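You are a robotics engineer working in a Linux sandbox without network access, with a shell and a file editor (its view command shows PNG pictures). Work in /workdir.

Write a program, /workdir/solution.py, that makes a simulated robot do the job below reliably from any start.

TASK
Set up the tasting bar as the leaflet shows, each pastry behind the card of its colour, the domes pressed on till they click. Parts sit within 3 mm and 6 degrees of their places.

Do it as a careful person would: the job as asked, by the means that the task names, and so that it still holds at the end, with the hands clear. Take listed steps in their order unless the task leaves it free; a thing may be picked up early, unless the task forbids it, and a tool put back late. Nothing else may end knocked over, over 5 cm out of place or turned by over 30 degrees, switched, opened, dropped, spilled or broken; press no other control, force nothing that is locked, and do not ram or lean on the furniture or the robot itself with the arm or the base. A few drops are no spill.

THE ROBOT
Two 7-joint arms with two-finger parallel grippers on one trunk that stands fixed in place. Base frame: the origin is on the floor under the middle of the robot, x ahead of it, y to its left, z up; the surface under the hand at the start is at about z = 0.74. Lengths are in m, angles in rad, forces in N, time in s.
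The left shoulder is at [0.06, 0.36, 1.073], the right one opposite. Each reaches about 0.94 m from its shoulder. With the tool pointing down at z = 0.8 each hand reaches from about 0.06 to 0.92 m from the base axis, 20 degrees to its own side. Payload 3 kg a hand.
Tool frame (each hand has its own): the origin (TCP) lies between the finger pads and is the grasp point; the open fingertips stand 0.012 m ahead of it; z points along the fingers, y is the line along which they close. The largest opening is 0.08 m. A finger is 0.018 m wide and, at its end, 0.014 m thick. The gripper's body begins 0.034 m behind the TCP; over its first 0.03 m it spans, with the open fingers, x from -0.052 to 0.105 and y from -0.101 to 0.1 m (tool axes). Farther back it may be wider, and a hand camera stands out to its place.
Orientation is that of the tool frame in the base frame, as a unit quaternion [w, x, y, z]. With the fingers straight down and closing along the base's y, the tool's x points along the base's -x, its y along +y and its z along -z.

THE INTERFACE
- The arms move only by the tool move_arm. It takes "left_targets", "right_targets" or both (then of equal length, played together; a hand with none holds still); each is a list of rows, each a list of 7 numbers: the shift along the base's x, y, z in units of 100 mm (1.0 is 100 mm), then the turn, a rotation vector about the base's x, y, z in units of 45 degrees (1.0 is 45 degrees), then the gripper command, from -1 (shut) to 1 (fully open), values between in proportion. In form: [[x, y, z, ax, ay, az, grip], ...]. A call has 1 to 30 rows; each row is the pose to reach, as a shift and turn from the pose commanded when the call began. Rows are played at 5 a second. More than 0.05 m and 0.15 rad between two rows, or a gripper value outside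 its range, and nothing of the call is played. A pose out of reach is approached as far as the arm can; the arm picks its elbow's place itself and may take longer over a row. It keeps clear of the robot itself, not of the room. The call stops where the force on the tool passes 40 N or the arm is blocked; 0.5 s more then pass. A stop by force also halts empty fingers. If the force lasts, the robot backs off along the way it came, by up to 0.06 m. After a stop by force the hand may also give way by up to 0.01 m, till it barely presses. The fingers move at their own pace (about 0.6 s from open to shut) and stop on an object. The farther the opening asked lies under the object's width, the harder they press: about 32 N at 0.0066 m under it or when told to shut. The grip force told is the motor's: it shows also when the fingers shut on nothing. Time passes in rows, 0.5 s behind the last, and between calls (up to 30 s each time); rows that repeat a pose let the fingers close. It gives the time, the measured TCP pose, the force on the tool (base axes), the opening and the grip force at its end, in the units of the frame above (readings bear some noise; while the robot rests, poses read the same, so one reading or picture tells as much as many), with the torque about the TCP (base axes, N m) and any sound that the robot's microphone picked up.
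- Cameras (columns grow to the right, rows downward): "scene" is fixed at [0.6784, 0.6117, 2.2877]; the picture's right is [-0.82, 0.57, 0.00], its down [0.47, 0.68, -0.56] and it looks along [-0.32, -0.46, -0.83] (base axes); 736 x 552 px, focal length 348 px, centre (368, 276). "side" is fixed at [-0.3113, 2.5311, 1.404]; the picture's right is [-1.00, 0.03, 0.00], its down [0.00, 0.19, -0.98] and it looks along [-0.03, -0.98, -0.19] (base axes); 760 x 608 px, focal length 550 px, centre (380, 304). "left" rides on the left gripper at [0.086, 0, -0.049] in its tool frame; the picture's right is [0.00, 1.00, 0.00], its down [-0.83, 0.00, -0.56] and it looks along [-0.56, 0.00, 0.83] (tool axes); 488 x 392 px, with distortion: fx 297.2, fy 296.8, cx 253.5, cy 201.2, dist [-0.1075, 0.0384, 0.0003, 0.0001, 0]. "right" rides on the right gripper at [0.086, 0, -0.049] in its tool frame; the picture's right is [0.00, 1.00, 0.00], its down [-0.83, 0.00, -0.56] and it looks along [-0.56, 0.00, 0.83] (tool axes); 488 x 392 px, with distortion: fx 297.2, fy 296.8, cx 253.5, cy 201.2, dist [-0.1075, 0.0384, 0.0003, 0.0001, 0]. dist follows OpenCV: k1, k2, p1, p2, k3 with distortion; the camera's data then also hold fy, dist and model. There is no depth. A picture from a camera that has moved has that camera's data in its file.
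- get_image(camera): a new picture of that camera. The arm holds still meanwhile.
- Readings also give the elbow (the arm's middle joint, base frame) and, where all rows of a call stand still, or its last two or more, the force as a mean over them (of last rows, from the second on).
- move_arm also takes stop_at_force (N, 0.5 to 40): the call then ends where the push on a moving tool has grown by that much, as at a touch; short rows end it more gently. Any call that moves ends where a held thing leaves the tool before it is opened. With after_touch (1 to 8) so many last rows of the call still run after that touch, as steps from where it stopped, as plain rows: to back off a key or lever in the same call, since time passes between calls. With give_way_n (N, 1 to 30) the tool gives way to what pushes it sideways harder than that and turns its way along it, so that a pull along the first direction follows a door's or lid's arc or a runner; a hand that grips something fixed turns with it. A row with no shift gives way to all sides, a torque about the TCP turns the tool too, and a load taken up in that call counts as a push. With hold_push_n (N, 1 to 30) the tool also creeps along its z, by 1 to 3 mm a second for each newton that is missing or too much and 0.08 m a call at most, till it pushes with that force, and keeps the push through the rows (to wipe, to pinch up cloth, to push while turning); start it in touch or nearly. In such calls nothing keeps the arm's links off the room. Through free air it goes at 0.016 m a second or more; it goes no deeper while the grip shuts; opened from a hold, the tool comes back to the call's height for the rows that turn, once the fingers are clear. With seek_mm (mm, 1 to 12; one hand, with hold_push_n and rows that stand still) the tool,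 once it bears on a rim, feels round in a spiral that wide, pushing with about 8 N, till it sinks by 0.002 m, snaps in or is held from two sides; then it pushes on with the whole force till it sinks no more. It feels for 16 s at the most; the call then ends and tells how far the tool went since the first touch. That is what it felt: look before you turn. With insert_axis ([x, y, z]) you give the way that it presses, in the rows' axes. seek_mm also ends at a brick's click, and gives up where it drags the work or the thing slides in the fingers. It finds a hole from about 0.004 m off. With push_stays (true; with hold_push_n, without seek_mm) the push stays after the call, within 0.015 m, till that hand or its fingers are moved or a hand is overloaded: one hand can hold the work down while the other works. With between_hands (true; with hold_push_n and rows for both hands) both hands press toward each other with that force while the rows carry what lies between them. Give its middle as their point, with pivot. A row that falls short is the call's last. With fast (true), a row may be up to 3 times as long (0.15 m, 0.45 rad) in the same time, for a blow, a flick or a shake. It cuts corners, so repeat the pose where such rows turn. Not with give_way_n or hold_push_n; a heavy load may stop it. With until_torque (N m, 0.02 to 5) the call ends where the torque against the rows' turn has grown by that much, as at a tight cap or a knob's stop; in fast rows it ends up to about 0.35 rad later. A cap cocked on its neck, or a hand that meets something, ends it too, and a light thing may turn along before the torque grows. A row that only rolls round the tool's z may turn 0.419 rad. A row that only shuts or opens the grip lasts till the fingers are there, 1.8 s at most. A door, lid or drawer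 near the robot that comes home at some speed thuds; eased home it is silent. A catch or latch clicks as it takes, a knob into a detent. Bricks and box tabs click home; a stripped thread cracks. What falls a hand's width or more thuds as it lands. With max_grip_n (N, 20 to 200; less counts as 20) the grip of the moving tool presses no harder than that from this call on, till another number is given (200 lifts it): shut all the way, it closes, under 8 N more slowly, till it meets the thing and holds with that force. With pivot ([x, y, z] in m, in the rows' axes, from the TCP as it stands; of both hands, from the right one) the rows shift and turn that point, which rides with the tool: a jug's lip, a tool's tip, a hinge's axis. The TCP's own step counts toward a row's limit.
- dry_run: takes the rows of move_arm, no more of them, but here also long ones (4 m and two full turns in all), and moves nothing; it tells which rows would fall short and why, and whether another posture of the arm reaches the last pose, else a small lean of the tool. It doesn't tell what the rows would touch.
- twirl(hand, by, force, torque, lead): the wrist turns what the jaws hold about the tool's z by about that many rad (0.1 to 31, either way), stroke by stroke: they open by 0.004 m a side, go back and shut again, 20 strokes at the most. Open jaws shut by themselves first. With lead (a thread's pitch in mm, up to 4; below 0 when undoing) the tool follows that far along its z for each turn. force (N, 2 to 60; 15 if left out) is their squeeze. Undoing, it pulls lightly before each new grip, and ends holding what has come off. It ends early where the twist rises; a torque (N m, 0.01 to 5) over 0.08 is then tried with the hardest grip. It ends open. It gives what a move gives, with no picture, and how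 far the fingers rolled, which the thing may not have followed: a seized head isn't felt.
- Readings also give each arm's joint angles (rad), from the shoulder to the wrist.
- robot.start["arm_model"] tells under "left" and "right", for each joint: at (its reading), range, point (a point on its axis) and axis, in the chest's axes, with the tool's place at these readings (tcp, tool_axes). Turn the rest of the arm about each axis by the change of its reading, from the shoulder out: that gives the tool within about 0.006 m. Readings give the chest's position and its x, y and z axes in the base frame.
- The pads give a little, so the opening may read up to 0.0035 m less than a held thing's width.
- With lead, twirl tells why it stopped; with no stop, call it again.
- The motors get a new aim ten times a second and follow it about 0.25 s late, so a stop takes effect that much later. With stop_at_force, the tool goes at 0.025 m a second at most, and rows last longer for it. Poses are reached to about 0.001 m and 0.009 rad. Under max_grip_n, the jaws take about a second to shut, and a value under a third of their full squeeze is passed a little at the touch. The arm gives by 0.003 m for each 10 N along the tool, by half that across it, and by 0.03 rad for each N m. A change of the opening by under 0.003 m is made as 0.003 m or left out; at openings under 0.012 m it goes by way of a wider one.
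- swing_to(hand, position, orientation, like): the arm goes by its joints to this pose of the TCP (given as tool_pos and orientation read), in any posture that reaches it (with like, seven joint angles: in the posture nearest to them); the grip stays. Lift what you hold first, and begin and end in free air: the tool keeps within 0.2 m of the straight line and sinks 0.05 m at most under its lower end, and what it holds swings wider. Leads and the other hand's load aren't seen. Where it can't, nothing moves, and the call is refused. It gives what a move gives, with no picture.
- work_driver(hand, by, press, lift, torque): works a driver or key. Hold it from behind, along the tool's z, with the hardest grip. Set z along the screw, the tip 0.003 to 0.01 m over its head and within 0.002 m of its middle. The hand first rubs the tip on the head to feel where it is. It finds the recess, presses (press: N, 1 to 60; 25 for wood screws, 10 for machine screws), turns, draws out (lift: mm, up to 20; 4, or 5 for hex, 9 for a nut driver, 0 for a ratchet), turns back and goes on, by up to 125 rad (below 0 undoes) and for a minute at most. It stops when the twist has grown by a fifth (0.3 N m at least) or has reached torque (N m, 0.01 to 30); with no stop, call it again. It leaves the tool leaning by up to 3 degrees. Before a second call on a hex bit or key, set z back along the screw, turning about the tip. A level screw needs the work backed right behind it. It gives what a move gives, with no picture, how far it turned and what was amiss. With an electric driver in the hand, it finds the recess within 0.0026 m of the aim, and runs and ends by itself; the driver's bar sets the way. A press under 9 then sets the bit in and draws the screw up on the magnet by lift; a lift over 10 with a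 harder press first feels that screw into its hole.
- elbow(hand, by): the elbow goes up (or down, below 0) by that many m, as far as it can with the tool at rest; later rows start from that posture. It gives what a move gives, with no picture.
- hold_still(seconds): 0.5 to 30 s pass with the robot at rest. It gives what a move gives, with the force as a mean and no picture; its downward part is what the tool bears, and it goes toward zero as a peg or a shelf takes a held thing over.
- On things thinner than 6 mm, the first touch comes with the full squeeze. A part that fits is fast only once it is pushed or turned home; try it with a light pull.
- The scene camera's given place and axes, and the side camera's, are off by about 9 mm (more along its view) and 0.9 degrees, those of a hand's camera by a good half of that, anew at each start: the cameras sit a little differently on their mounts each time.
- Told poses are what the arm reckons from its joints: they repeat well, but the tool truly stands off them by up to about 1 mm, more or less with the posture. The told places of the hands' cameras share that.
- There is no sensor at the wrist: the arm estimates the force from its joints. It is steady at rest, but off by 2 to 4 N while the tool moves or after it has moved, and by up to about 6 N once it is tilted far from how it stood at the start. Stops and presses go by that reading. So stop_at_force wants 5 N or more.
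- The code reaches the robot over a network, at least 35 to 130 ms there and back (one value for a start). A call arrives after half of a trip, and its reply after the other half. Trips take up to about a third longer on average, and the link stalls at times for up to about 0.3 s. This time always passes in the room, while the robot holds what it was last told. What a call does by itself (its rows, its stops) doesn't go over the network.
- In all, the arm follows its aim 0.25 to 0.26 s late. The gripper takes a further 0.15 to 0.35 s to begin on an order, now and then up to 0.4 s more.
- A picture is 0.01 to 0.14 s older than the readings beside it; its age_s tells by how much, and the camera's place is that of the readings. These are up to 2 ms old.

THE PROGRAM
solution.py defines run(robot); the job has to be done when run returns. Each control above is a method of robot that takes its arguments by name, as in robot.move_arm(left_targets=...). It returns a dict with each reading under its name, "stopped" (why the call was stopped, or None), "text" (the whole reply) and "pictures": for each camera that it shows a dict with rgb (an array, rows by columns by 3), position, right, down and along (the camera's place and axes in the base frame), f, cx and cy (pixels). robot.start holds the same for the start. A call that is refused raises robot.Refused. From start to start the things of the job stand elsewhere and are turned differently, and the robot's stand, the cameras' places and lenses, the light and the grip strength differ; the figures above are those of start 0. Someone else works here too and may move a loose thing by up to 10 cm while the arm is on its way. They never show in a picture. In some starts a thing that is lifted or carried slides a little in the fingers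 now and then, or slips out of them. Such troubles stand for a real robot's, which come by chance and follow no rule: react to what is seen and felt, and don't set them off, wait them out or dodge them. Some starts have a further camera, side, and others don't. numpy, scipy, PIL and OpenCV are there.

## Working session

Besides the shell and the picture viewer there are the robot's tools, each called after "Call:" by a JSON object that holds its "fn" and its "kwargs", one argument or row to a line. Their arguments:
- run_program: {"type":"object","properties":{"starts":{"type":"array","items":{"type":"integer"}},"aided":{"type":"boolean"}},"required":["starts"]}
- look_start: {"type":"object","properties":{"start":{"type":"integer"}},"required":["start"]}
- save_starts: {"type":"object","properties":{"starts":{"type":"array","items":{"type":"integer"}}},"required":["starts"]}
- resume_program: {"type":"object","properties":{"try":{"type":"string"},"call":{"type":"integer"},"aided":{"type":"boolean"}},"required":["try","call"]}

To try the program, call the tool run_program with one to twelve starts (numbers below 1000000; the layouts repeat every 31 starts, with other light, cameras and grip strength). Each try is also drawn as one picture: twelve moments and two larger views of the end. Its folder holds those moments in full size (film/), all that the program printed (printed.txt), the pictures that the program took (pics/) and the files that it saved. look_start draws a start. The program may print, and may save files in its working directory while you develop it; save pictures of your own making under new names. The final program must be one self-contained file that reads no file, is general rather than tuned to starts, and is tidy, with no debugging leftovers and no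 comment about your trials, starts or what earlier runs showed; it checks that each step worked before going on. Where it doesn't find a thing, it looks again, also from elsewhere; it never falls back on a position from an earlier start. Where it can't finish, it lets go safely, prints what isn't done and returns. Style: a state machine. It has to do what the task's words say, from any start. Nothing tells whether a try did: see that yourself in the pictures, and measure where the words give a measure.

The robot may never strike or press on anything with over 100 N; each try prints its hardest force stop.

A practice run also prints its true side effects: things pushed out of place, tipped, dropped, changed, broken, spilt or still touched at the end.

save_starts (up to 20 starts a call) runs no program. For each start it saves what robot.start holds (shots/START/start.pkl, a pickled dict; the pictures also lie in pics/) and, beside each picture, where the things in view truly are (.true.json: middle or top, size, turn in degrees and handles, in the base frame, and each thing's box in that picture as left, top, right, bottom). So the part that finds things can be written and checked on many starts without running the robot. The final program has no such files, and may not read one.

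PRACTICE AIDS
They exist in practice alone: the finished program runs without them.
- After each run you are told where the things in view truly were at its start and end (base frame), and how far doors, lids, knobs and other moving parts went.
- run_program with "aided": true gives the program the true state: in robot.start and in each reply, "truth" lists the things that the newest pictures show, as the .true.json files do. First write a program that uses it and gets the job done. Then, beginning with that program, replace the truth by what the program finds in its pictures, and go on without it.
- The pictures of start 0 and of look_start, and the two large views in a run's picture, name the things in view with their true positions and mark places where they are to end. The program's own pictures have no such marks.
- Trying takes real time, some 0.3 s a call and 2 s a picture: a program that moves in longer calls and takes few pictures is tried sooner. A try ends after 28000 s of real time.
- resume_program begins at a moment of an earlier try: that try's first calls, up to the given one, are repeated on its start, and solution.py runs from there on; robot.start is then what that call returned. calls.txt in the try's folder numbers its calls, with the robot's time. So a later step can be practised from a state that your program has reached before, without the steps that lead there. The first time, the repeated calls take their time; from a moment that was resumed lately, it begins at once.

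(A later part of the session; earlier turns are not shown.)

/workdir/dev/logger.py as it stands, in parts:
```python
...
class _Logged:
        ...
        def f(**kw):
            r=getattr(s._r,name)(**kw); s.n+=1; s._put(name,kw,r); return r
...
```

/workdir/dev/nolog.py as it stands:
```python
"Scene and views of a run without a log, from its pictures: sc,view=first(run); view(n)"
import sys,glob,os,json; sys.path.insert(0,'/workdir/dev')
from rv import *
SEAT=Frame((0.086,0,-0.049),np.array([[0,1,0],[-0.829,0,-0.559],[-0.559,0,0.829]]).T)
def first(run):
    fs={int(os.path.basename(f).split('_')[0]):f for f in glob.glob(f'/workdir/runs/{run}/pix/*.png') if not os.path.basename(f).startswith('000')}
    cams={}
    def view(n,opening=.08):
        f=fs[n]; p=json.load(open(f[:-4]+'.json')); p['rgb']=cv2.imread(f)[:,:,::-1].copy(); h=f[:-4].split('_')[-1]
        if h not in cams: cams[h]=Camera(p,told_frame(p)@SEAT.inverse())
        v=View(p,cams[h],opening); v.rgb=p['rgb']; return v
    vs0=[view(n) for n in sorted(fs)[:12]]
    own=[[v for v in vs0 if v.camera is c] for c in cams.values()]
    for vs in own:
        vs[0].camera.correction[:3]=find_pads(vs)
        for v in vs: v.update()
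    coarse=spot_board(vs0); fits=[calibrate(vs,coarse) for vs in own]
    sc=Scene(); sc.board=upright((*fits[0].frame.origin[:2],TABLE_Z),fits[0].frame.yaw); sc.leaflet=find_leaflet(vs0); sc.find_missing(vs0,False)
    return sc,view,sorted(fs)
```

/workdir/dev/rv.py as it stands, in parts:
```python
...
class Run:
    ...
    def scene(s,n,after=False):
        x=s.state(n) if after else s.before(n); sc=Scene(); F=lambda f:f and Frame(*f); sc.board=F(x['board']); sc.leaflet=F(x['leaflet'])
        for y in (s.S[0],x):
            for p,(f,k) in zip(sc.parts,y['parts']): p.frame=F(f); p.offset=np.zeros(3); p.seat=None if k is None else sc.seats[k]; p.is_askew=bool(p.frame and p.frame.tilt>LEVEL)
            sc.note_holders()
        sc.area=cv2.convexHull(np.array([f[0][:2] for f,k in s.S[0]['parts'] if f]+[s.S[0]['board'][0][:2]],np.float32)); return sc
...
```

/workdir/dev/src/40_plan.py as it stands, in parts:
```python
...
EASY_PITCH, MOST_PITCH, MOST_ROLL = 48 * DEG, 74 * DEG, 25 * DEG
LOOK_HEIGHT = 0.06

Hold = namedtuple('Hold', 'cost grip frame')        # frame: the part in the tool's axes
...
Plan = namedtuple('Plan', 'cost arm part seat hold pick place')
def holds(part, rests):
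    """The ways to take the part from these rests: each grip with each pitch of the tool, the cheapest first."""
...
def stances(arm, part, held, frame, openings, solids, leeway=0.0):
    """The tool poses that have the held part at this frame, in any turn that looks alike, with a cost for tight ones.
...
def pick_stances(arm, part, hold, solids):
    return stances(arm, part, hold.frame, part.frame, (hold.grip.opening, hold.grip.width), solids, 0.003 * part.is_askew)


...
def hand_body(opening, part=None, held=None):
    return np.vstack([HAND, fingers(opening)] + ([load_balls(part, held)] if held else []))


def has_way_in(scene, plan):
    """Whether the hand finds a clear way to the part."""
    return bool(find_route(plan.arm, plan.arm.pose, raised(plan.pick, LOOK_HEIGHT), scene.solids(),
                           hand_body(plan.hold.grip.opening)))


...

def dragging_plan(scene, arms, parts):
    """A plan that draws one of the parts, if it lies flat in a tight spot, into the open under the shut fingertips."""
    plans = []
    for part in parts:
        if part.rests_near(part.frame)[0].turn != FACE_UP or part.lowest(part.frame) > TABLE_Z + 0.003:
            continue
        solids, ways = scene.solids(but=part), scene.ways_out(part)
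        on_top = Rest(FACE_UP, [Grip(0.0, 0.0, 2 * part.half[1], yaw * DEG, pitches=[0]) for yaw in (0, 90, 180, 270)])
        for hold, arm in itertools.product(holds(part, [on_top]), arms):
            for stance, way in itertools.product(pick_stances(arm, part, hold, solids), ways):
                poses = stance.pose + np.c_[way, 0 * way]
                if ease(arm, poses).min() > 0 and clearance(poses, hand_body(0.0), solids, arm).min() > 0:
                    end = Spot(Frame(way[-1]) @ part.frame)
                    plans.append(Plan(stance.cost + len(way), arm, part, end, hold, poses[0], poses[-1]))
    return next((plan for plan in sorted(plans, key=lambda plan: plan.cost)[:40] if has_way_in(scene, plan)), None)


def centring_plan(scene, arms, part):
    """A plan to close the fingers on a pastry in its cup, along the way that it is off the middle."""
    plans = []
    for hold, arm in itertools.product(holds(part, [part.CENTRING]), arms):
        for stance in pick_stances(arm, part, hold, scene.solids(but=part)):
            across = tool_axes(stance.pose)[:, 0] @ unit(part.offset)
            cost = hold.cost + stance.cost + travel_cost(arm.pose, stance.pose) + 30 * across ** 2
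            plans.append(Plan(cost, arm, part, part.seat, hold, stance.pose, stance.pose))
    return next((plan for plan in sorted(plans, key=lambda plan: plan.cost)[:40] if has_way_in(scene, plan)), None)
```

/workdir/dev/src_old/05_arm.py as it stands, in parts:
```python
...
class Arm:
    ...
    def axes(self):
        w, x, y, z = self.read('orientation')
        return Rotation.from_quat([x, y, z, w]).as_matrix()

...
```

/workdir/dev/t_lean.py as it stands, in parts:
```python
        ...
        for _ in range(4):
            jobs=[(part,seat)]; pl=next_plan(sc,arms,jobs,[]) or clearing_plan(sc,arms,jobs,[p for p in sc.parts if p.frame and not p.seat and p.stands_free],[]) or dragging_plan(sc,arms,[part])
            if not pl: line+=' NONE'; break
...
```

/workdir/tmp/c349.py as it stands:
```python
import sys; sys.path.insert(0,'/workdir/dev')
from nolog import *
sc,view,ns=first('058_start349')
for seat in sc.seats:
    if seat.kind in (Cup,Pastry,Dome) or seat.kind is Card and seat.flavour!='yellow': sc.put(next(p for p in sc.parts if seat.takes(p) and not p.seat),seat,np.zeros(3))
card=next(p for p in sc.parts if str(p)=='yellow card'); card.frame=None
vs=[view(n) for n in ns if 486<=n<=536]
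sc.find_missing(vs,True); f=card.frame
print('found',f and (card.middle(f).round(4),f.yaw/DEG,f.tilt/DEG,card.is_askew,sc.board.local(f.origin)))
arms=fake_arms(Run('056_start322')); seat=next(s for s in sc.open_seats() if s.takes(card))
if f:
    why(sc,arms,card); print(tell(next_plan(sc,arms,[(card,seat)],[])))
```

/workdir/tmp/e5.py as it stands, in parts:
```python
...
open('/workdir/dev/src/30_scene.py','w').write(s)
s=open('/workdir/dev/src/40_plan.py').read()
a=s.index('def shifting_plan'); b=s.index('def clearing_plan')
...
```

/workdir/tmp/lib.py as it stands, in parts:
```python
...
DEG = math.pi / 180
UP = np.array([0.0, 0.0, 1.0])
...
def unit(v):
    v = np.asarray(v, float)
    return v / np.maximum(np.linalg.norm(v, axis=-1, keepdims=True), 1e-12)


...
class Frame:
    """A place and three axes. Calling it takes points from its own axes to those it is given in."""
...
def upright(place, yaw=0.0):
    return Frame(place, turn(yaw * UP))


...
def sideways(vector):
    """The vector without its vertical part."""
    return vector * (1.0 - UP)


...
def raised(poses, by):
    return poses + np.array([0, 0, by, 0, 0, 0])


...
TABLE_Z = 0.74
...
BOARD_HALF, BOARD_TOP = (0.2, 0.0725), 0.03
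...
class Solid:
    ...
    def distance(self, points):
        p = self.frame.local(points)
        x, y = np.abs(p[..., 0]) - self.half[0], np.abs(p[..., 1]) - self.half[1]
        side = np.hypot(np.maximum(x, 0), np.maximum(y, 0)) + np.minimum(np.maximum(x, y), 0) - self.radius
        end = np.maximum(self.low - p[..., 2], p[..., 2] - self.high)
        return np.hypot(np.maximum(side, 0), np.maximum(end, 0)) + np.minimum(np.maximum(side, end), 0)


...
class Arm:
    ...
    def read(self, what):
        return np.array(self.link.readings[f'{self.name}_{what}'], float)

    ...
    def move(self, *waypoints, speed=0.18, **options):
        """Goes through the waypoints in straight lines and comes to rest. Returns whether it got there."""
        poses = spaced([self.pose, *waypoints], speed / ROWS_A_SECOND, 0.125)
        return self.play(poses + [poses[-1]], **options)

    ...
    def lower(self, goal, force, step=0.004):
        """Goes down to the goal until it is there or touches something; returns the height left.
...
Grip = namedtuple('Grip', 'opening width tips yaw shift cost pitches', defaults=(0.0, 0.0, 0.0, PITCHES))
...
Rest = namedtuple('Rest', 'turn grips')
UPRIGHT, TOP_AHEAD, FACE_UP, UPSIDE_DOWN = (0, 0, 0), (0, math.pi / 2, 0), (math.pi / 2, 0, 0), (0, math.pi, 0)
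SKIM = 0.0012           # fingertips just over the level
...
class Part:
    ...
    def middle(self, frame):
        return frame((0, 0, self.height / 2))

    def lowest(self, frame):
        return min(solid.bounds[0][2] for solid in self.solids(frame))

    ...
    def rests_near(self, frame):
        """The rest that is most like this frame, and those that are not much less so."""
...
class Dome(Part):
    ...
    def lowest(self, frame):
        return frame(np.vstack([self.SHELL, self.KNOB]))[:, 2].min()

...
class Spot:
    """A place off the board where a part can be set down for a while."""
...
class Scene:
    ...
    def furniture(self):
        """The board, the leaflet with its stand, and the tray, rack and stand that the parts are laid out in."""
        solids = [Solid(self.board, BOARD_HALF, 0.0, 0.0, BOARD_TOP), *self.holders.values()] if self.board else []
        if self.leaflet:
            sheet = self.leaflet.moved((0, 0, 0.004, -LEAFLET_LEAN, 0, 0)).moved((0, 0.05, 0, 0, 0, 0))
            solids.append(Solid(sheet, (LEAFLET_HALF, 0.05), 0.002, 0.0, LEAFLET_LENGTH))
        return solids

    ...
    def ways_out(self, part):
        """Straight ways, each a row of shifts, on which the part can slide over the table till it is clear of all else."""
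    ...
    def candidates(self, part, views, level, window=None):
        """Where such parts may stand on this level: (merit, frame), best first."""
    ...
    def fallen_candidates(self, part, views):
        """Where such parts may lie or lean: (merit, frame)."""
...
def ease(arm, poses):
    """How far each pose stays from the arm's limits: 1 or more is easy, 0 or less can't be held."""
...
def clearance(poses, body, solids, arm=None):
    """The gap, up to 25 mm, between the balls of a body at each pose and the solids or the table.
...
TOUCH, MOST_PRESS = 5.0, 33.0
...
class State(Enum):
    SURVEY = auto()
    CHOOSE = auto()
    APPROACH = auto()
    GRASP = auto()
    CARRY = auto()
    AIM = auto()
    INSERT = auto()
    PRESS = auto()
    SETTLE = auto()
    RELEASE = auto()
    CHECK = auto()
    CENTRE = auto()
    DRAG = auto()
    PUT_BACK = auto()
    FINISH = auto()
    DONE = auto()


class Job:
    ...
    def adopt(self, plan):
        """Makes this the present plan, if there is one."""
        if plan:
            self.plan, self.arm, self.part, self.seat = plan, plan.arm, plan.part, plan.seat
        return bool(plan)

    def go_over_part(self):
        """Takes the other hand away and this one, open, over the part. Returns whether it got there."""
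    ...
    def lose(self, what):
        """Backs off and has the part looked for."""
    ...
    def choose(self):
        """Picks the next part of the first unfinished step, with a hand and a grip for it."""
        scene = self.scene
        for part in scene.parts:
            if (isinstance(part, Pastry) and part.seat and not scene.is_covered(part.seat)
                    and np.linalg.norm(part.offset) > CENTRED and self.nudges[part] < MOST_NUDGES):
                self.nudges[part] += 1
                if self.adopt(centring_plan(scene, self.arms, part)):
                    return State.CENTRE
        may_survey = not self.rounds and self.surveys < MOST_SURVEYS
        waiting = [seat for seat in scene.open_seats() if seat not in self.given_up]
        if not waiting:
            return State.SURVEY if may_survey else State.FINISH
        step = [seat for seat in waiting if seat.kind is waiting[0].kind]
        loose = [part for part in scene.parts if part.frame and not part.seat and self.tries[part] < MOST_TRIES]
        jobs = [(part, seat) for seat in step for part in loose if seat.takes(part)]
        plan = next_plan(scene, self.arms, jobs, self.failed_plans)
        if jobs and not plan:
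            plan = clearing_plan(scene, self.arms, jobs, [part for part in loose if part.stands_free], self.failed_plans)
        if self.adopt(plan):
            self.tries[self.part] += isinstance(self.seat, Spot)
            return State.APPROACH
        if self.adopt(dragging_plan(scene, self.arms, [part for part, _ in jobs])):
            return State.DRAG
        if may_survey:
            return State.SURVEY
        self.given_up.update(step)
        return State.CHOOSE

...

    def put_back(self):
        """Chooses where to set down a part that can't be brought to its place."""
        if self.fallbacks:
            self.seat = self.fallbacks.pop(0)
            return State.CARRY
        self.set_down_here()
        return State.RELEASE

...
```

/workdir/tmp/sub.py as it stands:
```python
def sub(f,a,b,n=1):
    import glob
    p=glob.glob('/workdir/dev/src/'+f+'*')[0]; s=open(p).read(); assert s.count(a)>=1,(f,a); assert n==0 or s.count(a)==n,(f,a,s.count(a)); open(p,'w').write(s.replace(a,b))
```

View /workdir/tmp/a.png

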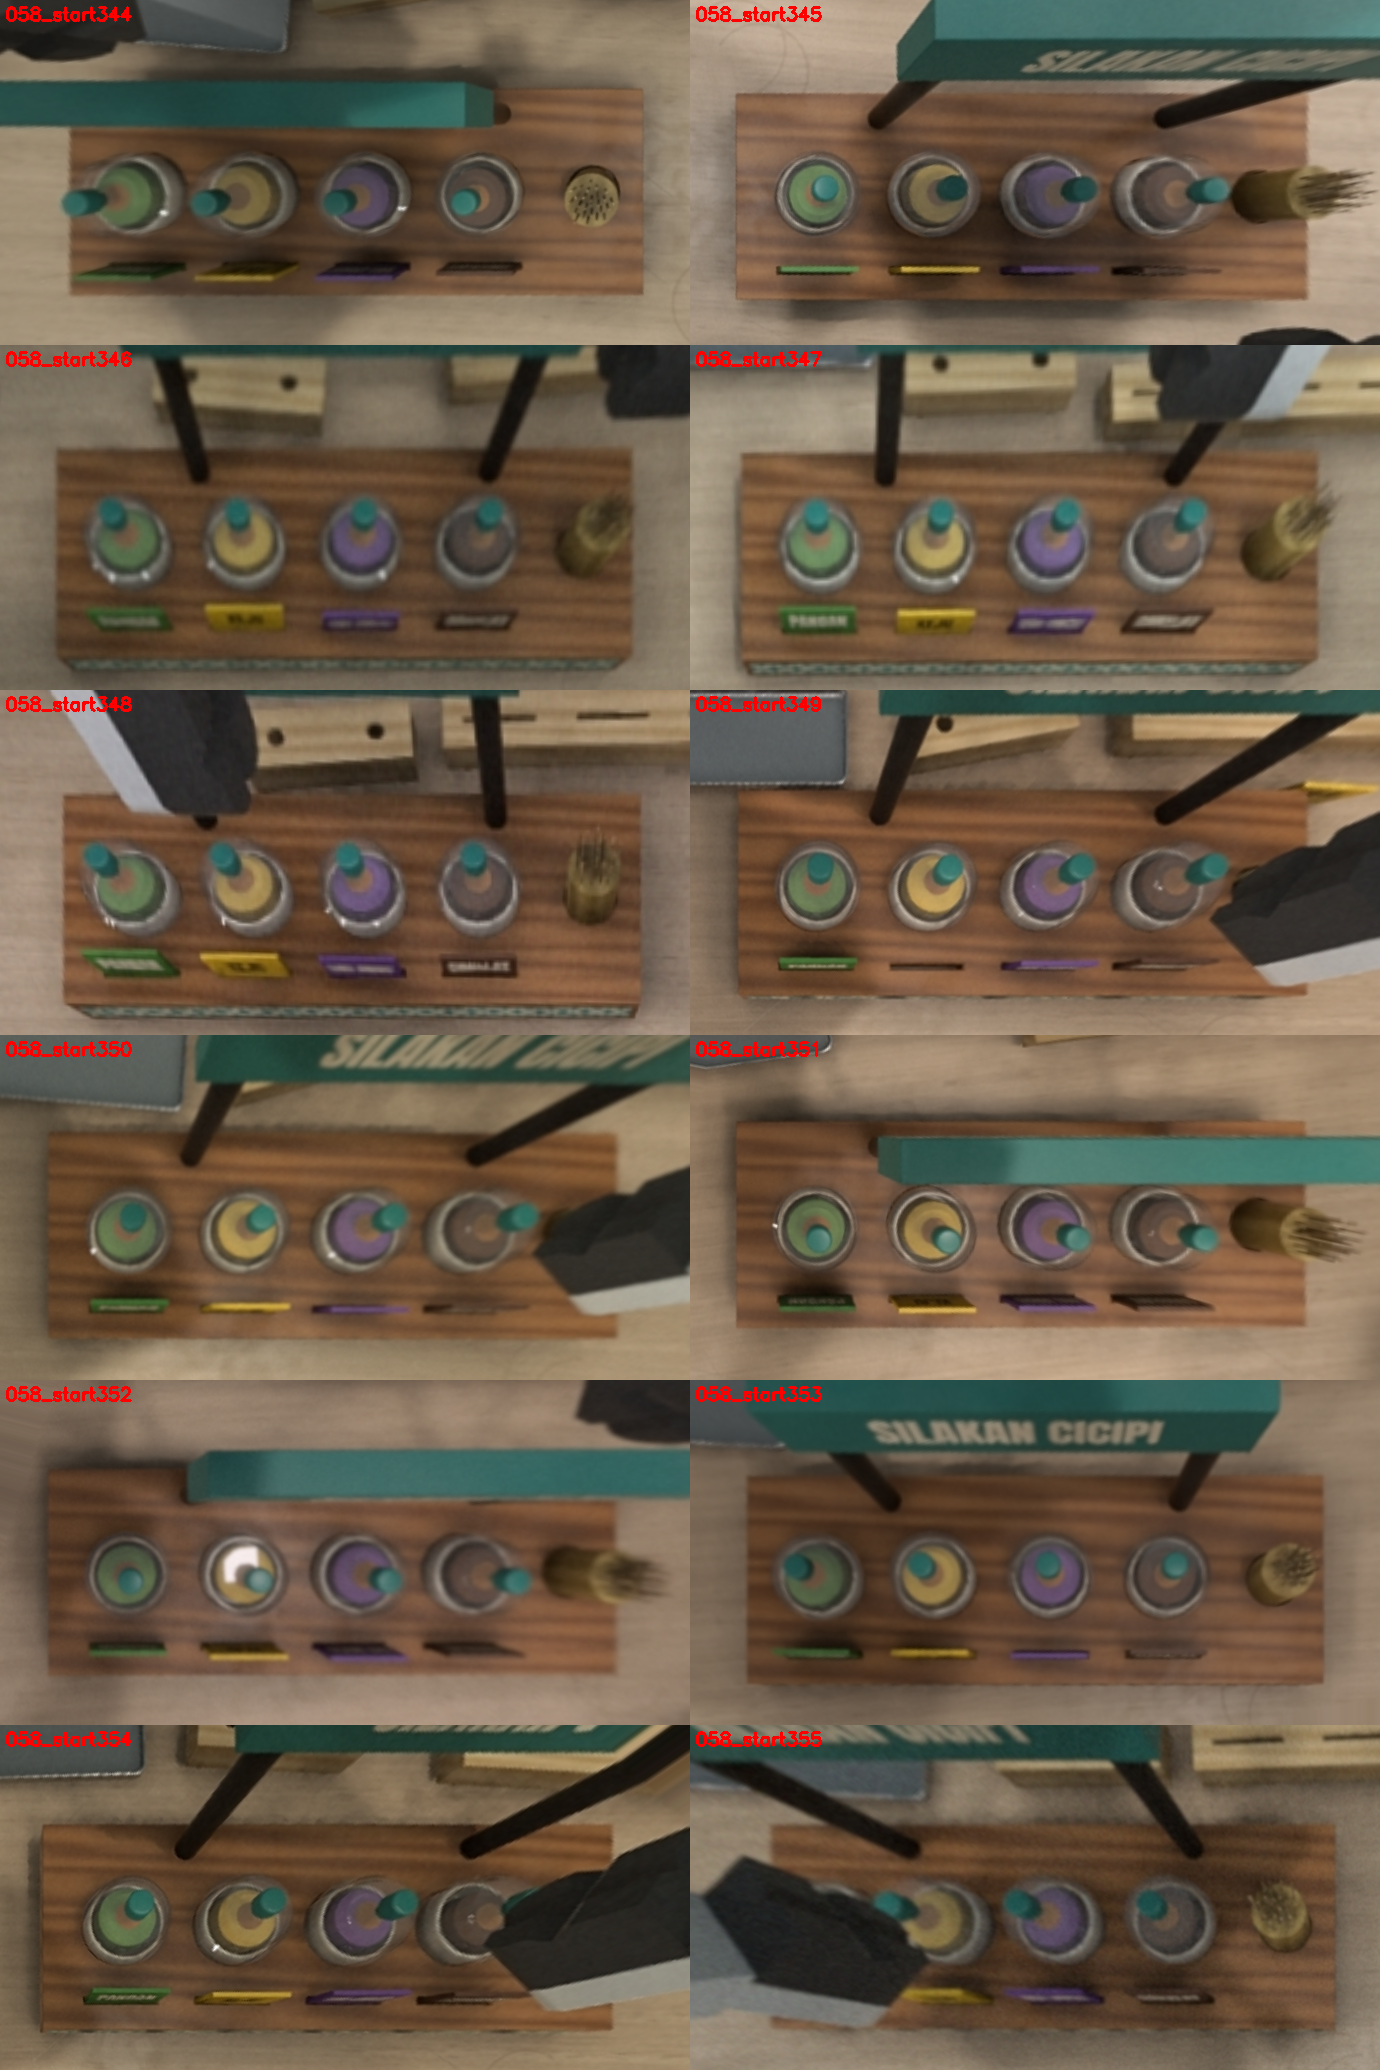

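```bash
cd /workdir; cat tmp/mkexp.py tmp/b_go.py dev/logger.py; grep -n "get_image" runs/058_start349/calls.txt | awk '{print NR": "$0}' | sed -n 112,124p; ls runs/058_start349/pix/*.png | grep -v /000 | awk -F/ '{print NR": "$NF}' | sed -n 112,124p; cat >> tmp/c349.py <<'E'
card.frame=None
for h in (0,.0105,.0235,.03): print(h,[(round(m,2),card.middle(f).round(4)) for m,f in sc.candidates(card,vs,TABLE_Z+h)[:2]])
print(sorted([(round(m,2),card.middle(f).round(4).tolist(),round(f.tilt/DEG)) for m,f in sc.fallen_candidates(card,vs)])[::-1][:5])
E
python3 tmp/c349.py
```

```text
"mkexp.py RUN call body.py : solution.py = src + state of that run at that call + body"
import sys; sys.path.insert(0,'/workdir/dev')
from rv import *
import base64,subprocess
R=Run(sys.argv[1]); n=int(sys.argv[2]); x=[s for s in R.S if s['n1']<=n][-1]; st=R.L[0][2]
blob=base64.b64encode(pickle.dumps(dict(x=x,arm_model=st['arm_model'],chest=st['chest position'],trodden=[np.array(f[0]) for f,k in R.S[0]['parts'] if f],first=R.S[0]))).decode()
open('/workdir/tmp/exp.py','w').write('''
import pickle as _p,base64 as _b
_S=_p.loads(_b.b64decode(%r))
def restore(robot):
    _p.dump(_S,open('parent.pkl','wb'))
    robot.start.setdefault('arm_model',_S['arm_model']); robot.start.setdefault('chest position',_S['chest'])
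    job=Job(robot); x=_S['x']; sc=job.scene; F=lambda f:f and Frame(*f); sc.board=F(x['board']); sc.leaflet=F(x['leaflet'])
    for y in (_S['first'],x):
        for p,(f,k) in zip(sc.parts,y['parts']): p.frame=F(f); p.offset=np.zeros(3); p.seat=None if k is None else sc.seats[k]
        sc.note_holders()
    sc.area=cv2.convexHull(np.array([p[:2] for p in _S['trodden']],np.float32)); job.surveys=1
    for a in job.arms:
        c=x['cams'][a.name]; a.camera=Camera.__new__(Camera); a.camera.seat=Frame(*c[0]); a.camera.correction=c[1]; a.camera.table_tint=c[2]
        p=a.pose; a.yaw=math.atan2(p[1]-a.shoulder[1],p[0]-a.shoulder[0])+a.side*a.read('joint angles')[6]*(1 if a.side>0 else 1)*a.side*a.side
        a.asked_opening=0.0 if a.squeeze>8 else a.opening
    return job,x
'''%blob+open(sys.argv[3]).read())
subprocess.run(['/workdir/dev/build.sh','tmp/exp.py'])
def run(robot):
    job,x=restore(robot); job.arm=max(job.arms,key=lambda a:np.linalg.norm(a.pose[:3]-a.park[:3])); job.lost_at=job.arm.pose[:3]
    job.part=lost=job.scene.parts[x['part']]
    choose=Job.choose
    Job.choose=lambda self: State.FINISH if lost.seat and not (isinstance(lost,Pastry) and np.linalg.norm(lost.offset)>CENTRED) or self.given_up else choose(self)
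    job.run()


import pickle as _pk
class _Logged:
    def __init__(s,robot):
        s._r=robot; s.start=robot.start; s.Refused=robot.Refused; s._f=open('log.pkl','wb'); s.n=0; s._put('start',{},robot.start); s.t=0
    def _put(s,name,kw,r):
        r=dict(r); r['pictures']={c:{k:v for k,v in p.items() if k!='rgb'} for c,p in r.get('pictures',{}).items()}
        s.t=r.get('t',getattr(s,'t',0))
        _pk.dump((s.n,name,kw,r),s._f); s._f.flush()
    def __getattr__(s,name):
        def f(**kw):
            r=getattr(s._r,name)(**kw); s.n+=1; s._put(name,kw,r); return r
        return f
_run=run
def run(robot):
    global LOG,measure_held
    LOG=_Logged(robot); tr=open('trace.txt','w'); notes=[]; mm=lambda v:','.join('%.1f'%(x*1e3) for x in v); fr=open('scenes.pkl','wb')
    def wrapped(name):
        f=getattr(Job,name)
        def g(self):
            n=LOG.n; notes.clear()
            try: r=f(self)
            except Exception:
                import traceback; print('!!CRASH',traceback.format_exc()); raise
            p=self.plan
            if name=='choose' and p: notes.append('cost %.0f yaw %.0f>%.0f pitch %.0f %s'%(p.cost,p.pick[3]/DEG,p.place[3]/DEG,p.pick[4]/DEG,type(p.seat).__name__))
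            if name=='survey': notes[:]=[x for x in notes if x.startswith('R')]+['missing '+','.join(str(q) for q in self.scene.parts if not q.frame)]
            print(n,'%.0f'%LOG.t,name,'>',r.name,str(self.part).replace(' ','_'),self.arm and self.arm.name[0],*notes,file=tr,flush=True)
            F=lambda f:f and (f.origin,f.axes); sc=self.scene
            _pk.dump(dict(n0=n,n1=LOG.n,state=name,next=r.name,part=self.part and sc.parts.index(self.part),board=F(sc.board),leaflet=F(sc.leaflet),held=F(self.held),goal=self.goal,
                     seat=sc.seats.index(self.seat) if self.seat in sc.seats else None,parts=[(F(q.frame),q.seat and sc.seats.index(q.seat)) for q in sc.parts],
                     cams={a.name:a.camera and (F(a.camera.seat),a.camera.correction,a.camera.table_tint) for a in self.arms}),fr); fr.flush()
            return r
        setattr(Job,name,g)
    if 'Job' in globals():
        for st in State:
            if st.name!='DONE': wrapped(st.name.lower())
        mb,mh,ms,cb,lo,fa=Scene.measure_board,measure_held,Scene.measure,globals()['calibrate'],Arm.lower,Job.fail
        def mb2(self,view,board,seat,load):
            f=mb(self,view,board,seat,load); notes.append('B(%s %.2f %d)'%(mm(self.board.local(f.frame(seat.frame.origin))[:2]-seat.frame.origin[:2]),f.share,f.count)); return f
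        def mh2(view,part,held,*a):
            f=mh(view,part,held,*a); lv=upright(view.tool.origin,tool_pose(view.tool,0)[3]); o=view.tool@held; rv=cv2.Rodrigues(lv.axes.T@f.frame.axes@o.axes.T@lv.axes)[0][:,0]/DEG
            notes.append('H(%s p%.1f y%.1f %.2f %d)'%(mm((lv.local(f.frame.origin)-lv.local(o.origin))[::2]),rv[1],rv[2],f.share,f.count)); return f
        def ms2(self,part,views,frame,*a,**k):
            f=ms(self,part,views,frame,*a,**k)
            if len(views)==1 and f.share>.3 or part.seat: notes.append('%s(%s %.2f %d)'%('R'+part.name[:2] if part.seat else 'M',mm((f.frame.origin-frame.origin)[:2]),f.share,f.count))
            return f
        def cb2(views,coarse):
            f=cb(views,coarse); notes.append('Rcal(%.2f %d)'%(f.share,f.count)); return f
        def lo2(self,goal,force,step=0.004):
            h=lo(self,goal,force,step)
            if h>.0012: notes.append('left%.1f'%(h*1e3))
            return h
        def fa2(self,what): notes.append('!!'+what); return fa(self,what)
        Scene.measure_board,measure_held,Scene.measure,Arm.lower,Job.fail=mb2,mh2,ms2,lo2,fa2; globals()['calibrate']=cb2
    _run(LOG)
112: 472:472 642.3 s get_image
113: 475:475 644.8 s get_image
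114: 478:478 649.3 s get_image
115: 482:482 655.6 s get_image
116: 485:485 658.7 s get_image
117: 488:488 661.8 s get_image
118: 491:491 664.9 s get_image
119: 495:495 700.3 s get_image
120: 498:498 704.7 s get_image
121: 502:502 709.9 s get_image
122: 505:505 713.5 s get_image
123: 508:508 717.2 s get_image
124: 514:514 726.0 s get_image
112: 516_right.png
113: 519_right.png
114: 522_right.png
115: 526_right.png
116: 529_right.png
117: 532_right.png
118: 536_right.png
119: 541_right.png
120: 544_right.png
121: 548_right.png
122: 551_right.png
123: 554_right.png
124: 560_right.png
found (array([ 0.7173, -0.3281,  0.7685]), -96.54082479182482, 8.537736462515939e-07, False, array([0.21825611, 0.06956354, 0.0105    ]))
None
0 [(0.42, array([ 0.7209, -0.3272,  0.758 ])), (0.2, array([ 0.7222, -0.3034,  0.758 ]))]
0.0105 [(0.42, array([ 0.7173, -0.3281,  0.7685]))]
0.0235 []
0.03 []
[(0.42, [0.7227, -0.3274, 0.7617], 18), (0.32, [0.7211, -0.3267, 0.7698], 162), (0.31, [0.7205, -0.3255, 0.771], 19), (0.26, [0.721, -0.3291, 0.7696], 19), (0.24, [0.7206, -0.3281, 0.7723], 115)]
```

```bash
cd /workdir; cat > tmp/e.py <<'E'
from sub import sub
s=open('/workdir/dev/src/40_plan.py').read()
a=s.index('def dragging_plan'); b=s.index('def centring_plan')
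sub('40',s[a:b],'''def cheapest_reachable(scene, plans):
    return next((plan for plan in sorted(plans, key=lambda plan: plan.cost)[:40] if has_way_in(scene, plan)), None)


def strokes(scene, arms, part, frame, lie, tips, ways):
    """Yields plans that take the shut fingertips along one of the ways, from over a part that lies like this at this frame."""
    solids = scene.solids(but=part)
    rest = Rest(lie, [Grip(0.0, 0.0, tips, yaw * DEG, pitches=[0]) for yaw in (0, 90, 180, 270)])
    for hold, arm in itertools.product(holds(part, [rest]), arms):
        for stance, way in itertools.product(stances(arm, part, hold.frame, frame, [0.0], solids, LEEWAY), ways):
            poses = stance.pose + np.c_[way, 0 * way]
            if ease(arm, poses).min() > 0 and clearance(poses, hand_body(0.0), solids, arm).min() > 0:
                yield Plan(stance.cost + len(way), arm, part, Spot(Frame(way[-1]) @ frame), hold, poses[0], poses[-1])


def dragging_plan(scene, arms, parts):
    """A plan that draws one of the parts, if it lies flat in a tight spot, into the open under the shut fingertips."""
    plans = []
    for part in parts:
        if part.rests_near(part.frame)[0].turn == FACE_UP and part.lowest(part.frame) < TABLE_Z + 0.003:
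            plans += strokes(scene, arms, part, part.frame, FACE_UP, 2 * part.half[1], scene.ways_out(part))
    return cheapest_reachable(scene, plans)


def toppling_plan(scene, arms, parts):
    """A plan that tips one of the parts, if it is a card that stands against the board or a holder, away from it."""
    def room(place):
        return min(solid.distance(place + 0.011 * UP) for solid in scene.furniture())

    plans = []
    for part in parts:
        foot, normal = sideways(part.middle(part.frame)) + TABLE_Z * UP, part.frame.axes[:, 1]
        if isinstance(part, Card) and abs(normal[2]) < math.sin(30 * DEG) and room(foot) > -0.008:
            away = max((side * unit(sideways(normal)) for side in (1, -1)), key=lambda way: room(foot + 0.012 * way))
            behind = upright(foot - 0.027 * away, math.atan2(away[0], -away[1]))
            plans += strokes(scene, arms, part, behind, UPRIGHT, BOARD_TOP + SKIM, [np.outer(np.linspace(0, 0.04, 5), away)])
    return cheapest_reachable(scene, plans)


''')
sub('40','''            plans.append(Plan(cost, arm, part, part.seat, hold, stance.pose, stance.pose))
    return next((plan for plan in sorted(plans, key=lambda plan: plan.cost)[:40] if has_way_in(scene, plan)), None)''','''            plans.append(Plan(cost, arm, part, part.seat, hold, stance.pose, stance.pose))
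    return cheapest_reachable(scene, plans)''')
sub('40','solids, 0.003 * part.is_askew)','solids, LEEWAY * part.is_askew)')
sub('40','LOOK_HEIGHT = 0.06\n','LOOK_HEIGHT, LEEWAY = 0.06, 0.003\n')
sub('50','''    DRAG = auto()
''','''    DRAG = auto()
    TOPPLE = auto()
''')
sub('50','''        if self.adopt(dragging_plan(scene, self.arms, [part for part, _ in jobs])):
            return State.DRAG
''','''        for make_plan, state in ((dragging_plan, State.DRAG), (toppling_plan, State.TOPPLE)):
            if self.adopt(make_plan(scene, self.arms, [part for part, _ in jobs])):
                return state
''')
sub('50','''    def put_back(self):''','''    def topple(self):
        """Strokes over the top edge of a card that stands in a tight spot, so that it comes to lie in the open."""
        arm, plan = self.arm, self.plan
        if self.go_over_part():
            arm.move(raised(plan.pick, LOOK_HEIGHT - 0.005))
            if arm.lower(plan.pick, TOUCH, 0.002) < 0.002:
                arm.move(plan.place, speed=0.02, stop_at_force=TOUCH + 2)
        return self.lose('there is no room to grip it')

    def put_back(self):''')
E
(cd tmp; python3 e.py); dev/build.sh dev/none.py
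sed -i 's/ or dragging_plan(sc,arms,\[part\])$/ or dragging_plan(sc,arms,[part])\n            if not pl:\n                tp=toppling_plan(sc,arms,[part])\n                if tp: line+=" TOPPLE %s %s"%(tp.arm.name[0],np.round((tp.place-tp.pick)[:2]*1e3)); break/; s/for what,u,side,tilt in .*$/for what,u,side,tilt in (("b",.215,1,14),("b",.15,1,14),("b",.05,-1,14),("r",0,-1,14),("b",.15,1,24),("b",.15,1,30)):/' dev/t_lean.py
(timeout 500 python3 dev/t_lean.py 054_start318 054_start312 056_start322 056_start324 > tmp/o1.txt & timeout 500 python3 dev/t_lean.py 056_start326 056_start328 054_start315 054_start310 > tmp/o2.txt; wait); cat tmp/o1.txt tmp/o2.txt; grep "get_image" runs/058_start349/calls.txt | sed -n 102,104p; sed -n 436,444p runs/058_start349/calls.txt
```

```text
318 b0.215,1,14: TOPPLE r [40. -0.] | b0.15,1,14: TOPPLE r [40. -0.] | b0.05,-1,14: TOPPLE l [-40.   0.] | r0,-1,14: TOPPLE r [-40.  -1.] | b0.15,1,24: 50:4>-20 | b0.15,1,30: 50:10>-20
312 b0.215,1,14: TOPPLE r [40.  0.] | b0.15,1,14: TOPPLE r [40.  0.] | b0.05,-1,14: TOPPLE l [-40.  -0.] | r0,-1,14: TOPPLE r [-40.  -1.] | b0.15,1,24: 50:4>-20 | b0.15,1,30: 50:10>-20
322 b0.215,1,14: TOPPLE r [40. -3.] | b0.15,1,14: TOPPLE r [40. -3.] | b0.05,-1,14: NONE | r0,-1,14: NONE | b0.15,1,24: 50:-10>-34 | b0.15,1,30: 50:-4>-34
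324 b0.215,1,14: TOPPLE l [40. -1.] | b0.15,1,14: TOPPLE l [40. -1.] | b0.05,-1,14: TOPPLE l [-40.   1.] | r0,-1,14: TOPPLE r [-40.  -1.] | b0.15,1,24: 50:4>-20 | b0.15,1,30: 50:3>-27
326 b0.215,1,14: TOPPLE r [40. -1.] | b0.15,1,14: TOPPLE r [40. -1.] | b0.05,-1,14: TOPPLE l [-40.   1.] | r0,-1,14: NONE | b0.15,1,24: 50:-3>-27 | b0.15,1,30: 50:3>-27
328 b0.215,1,14: TOPPLE r [40. -3.] | b0.15,1,14: TOPPLE r [40. -3.] | b0.05,-1,14: TOPPLE l [-40.   3.] | r0,-1,14: TOPPLE r [-40.  -3.] | b0.15,1,24: 50:4>-20 | b0.15,1,30: 50:10>-20
315 b0.215,1,14: TOPPLE r [40. -2.] | b0.15,1,14: TOPPLE l [40. -2.] | b0.05,-1,14: TOPPLE r [-40.   2.] | r0,-1,14: TOPPLE r [-40.  -2.] | b0.15,1,24: 50:-3>-27 | b0.15,1,30: 50:3>-27
310 b0.215,1,14: TOPPLE r [40.  0.] | b0.15,1,14: TOPPLE r [40.  0.] | b0.05,-1,14: TOPPLE l [-40.  -0.] | r0,-1,14: TOPPLE r [-40.   5.] | b0.15,1,24: 50:4>-20 | b0.15,1,30: 50:10>-20
433 596.5 s get_image
436 599.2 s get_image
443 607.5 s get_image
436 599.2 s get_image
437 601.1 s move_arm
438 601.1 s dry_run
439 604.5 s move_arm
440 606.2 s move_arm
441 606.3 s dry_run
442 607.5 s move_arm
443 607.5 s get_image
444 607.6 s dry_run
```

```bash
cd /workdir; ls dev dev/src tmp | head -150; wc -l dev/src/* dev/final_057.py solution.py; cat dev/build.sh
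```

```text
dev:
ba.py
base.py
bias.py
build.sh
domes.py
drops.py
dry.py
ev.py
exp_a.py
exp_b.py
exp_c.py
exp_common.py
exp_d.py
exp_drop.py
exp_e.py
exp_f.py
exp_inject.py
exp_survey.py
final_052.py
final_057.py
geo.py
held.py
joints.py
logger.py
nolog.py
none.py
odd.py
past.py
pic.py
press.py
reach.py
replay.py
runs.py
rv.py
sheet.py
show.py
slid.py
slides.py
slips.py
smoke.py
src
src_old
src_v10
src_v11
src_v2
src_v3
src_v4
src_v5
src_v6
src_v7
src_v8
src_v9
t_cal.py
t_card.py
t_case.py
t_dome.py
t_fallen.py
t_find.py
t_first.py
t_held.py
t_lean.py
t_lying.py
t_miss.py
t_pad.py
t_plan.py
t_refind.py
t_shape.py
t_sign.py

dev/src:
00_head.py
02_parts.py
05_arm.py
10_view.py
15_edges.py
20_board.py
22_leaflet.py
25_looks.py
30_scene.py
35_reach.py
40_plan.py
50_job.py

tmp:
X0.pkl
X1.pkl
a.png
aim.py
aim2.py
b.png
b1.py
b2.py
b_dome.py
b_go.py
b_look.py
band.py
body.py
br.py
c1.py
c2.py
c3.py
c349.py
c4.py
cal.pkl
cal.py
cal2.py
card.py
cardfeas.py
case10.pkl
case14.pkl
case18.pkl
case2.pkl
case5.pkl
case7.pkl
cd.py
ce.py
cp.py
crop.py
cross.py
dbg.py
dbg2.py
dbg3.py
dbg4.py
dbg5.py
dbg6.py
dbg7.py
dbg_fall.py
de.py
dm.py
do2.py
dome0.pkl
dome1.pkl
e.py
e1.py
e2.py
e3.py
e4.py
e5.py
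e8.py
end57.py
end58.py
ends.py
endv.py
exp.py
f_027_start0_1.png
f_027_start0_11.png
f_027_start0_6.png
f_027_start0_7.png
f_027_start19_10.png
   110 dev/src/00_head.py
    33 dev/src/02_parts.py
   164 dev/src/05_arm.py
   114 dev/src/10_view.py
   164 dev/src/15_edges.py
   113 dev/src/20_board.py
    43 dev/src/22_leaflet.py
   449 dev/src/25_looks.py
   401 dev/src/30_scene.py
   123 dev/src/35_reach.py
   212 dev/src/40_plan.py
   479 dev/src/50_job.py
  2372 dev/final_057.py
  2462 solution.py
  7239 total
#!/bin/bash
# build.sh [experiment.py] : src + experiment + logger ; build.sh final : src only
cd /workdir
if [ "$1" = final ]; then cat dev/src/*.py > solution.py; else cat dev/src/*.py $1 dev/logger.py > solution.py; fi
python3 -m py_compile solution.py
```

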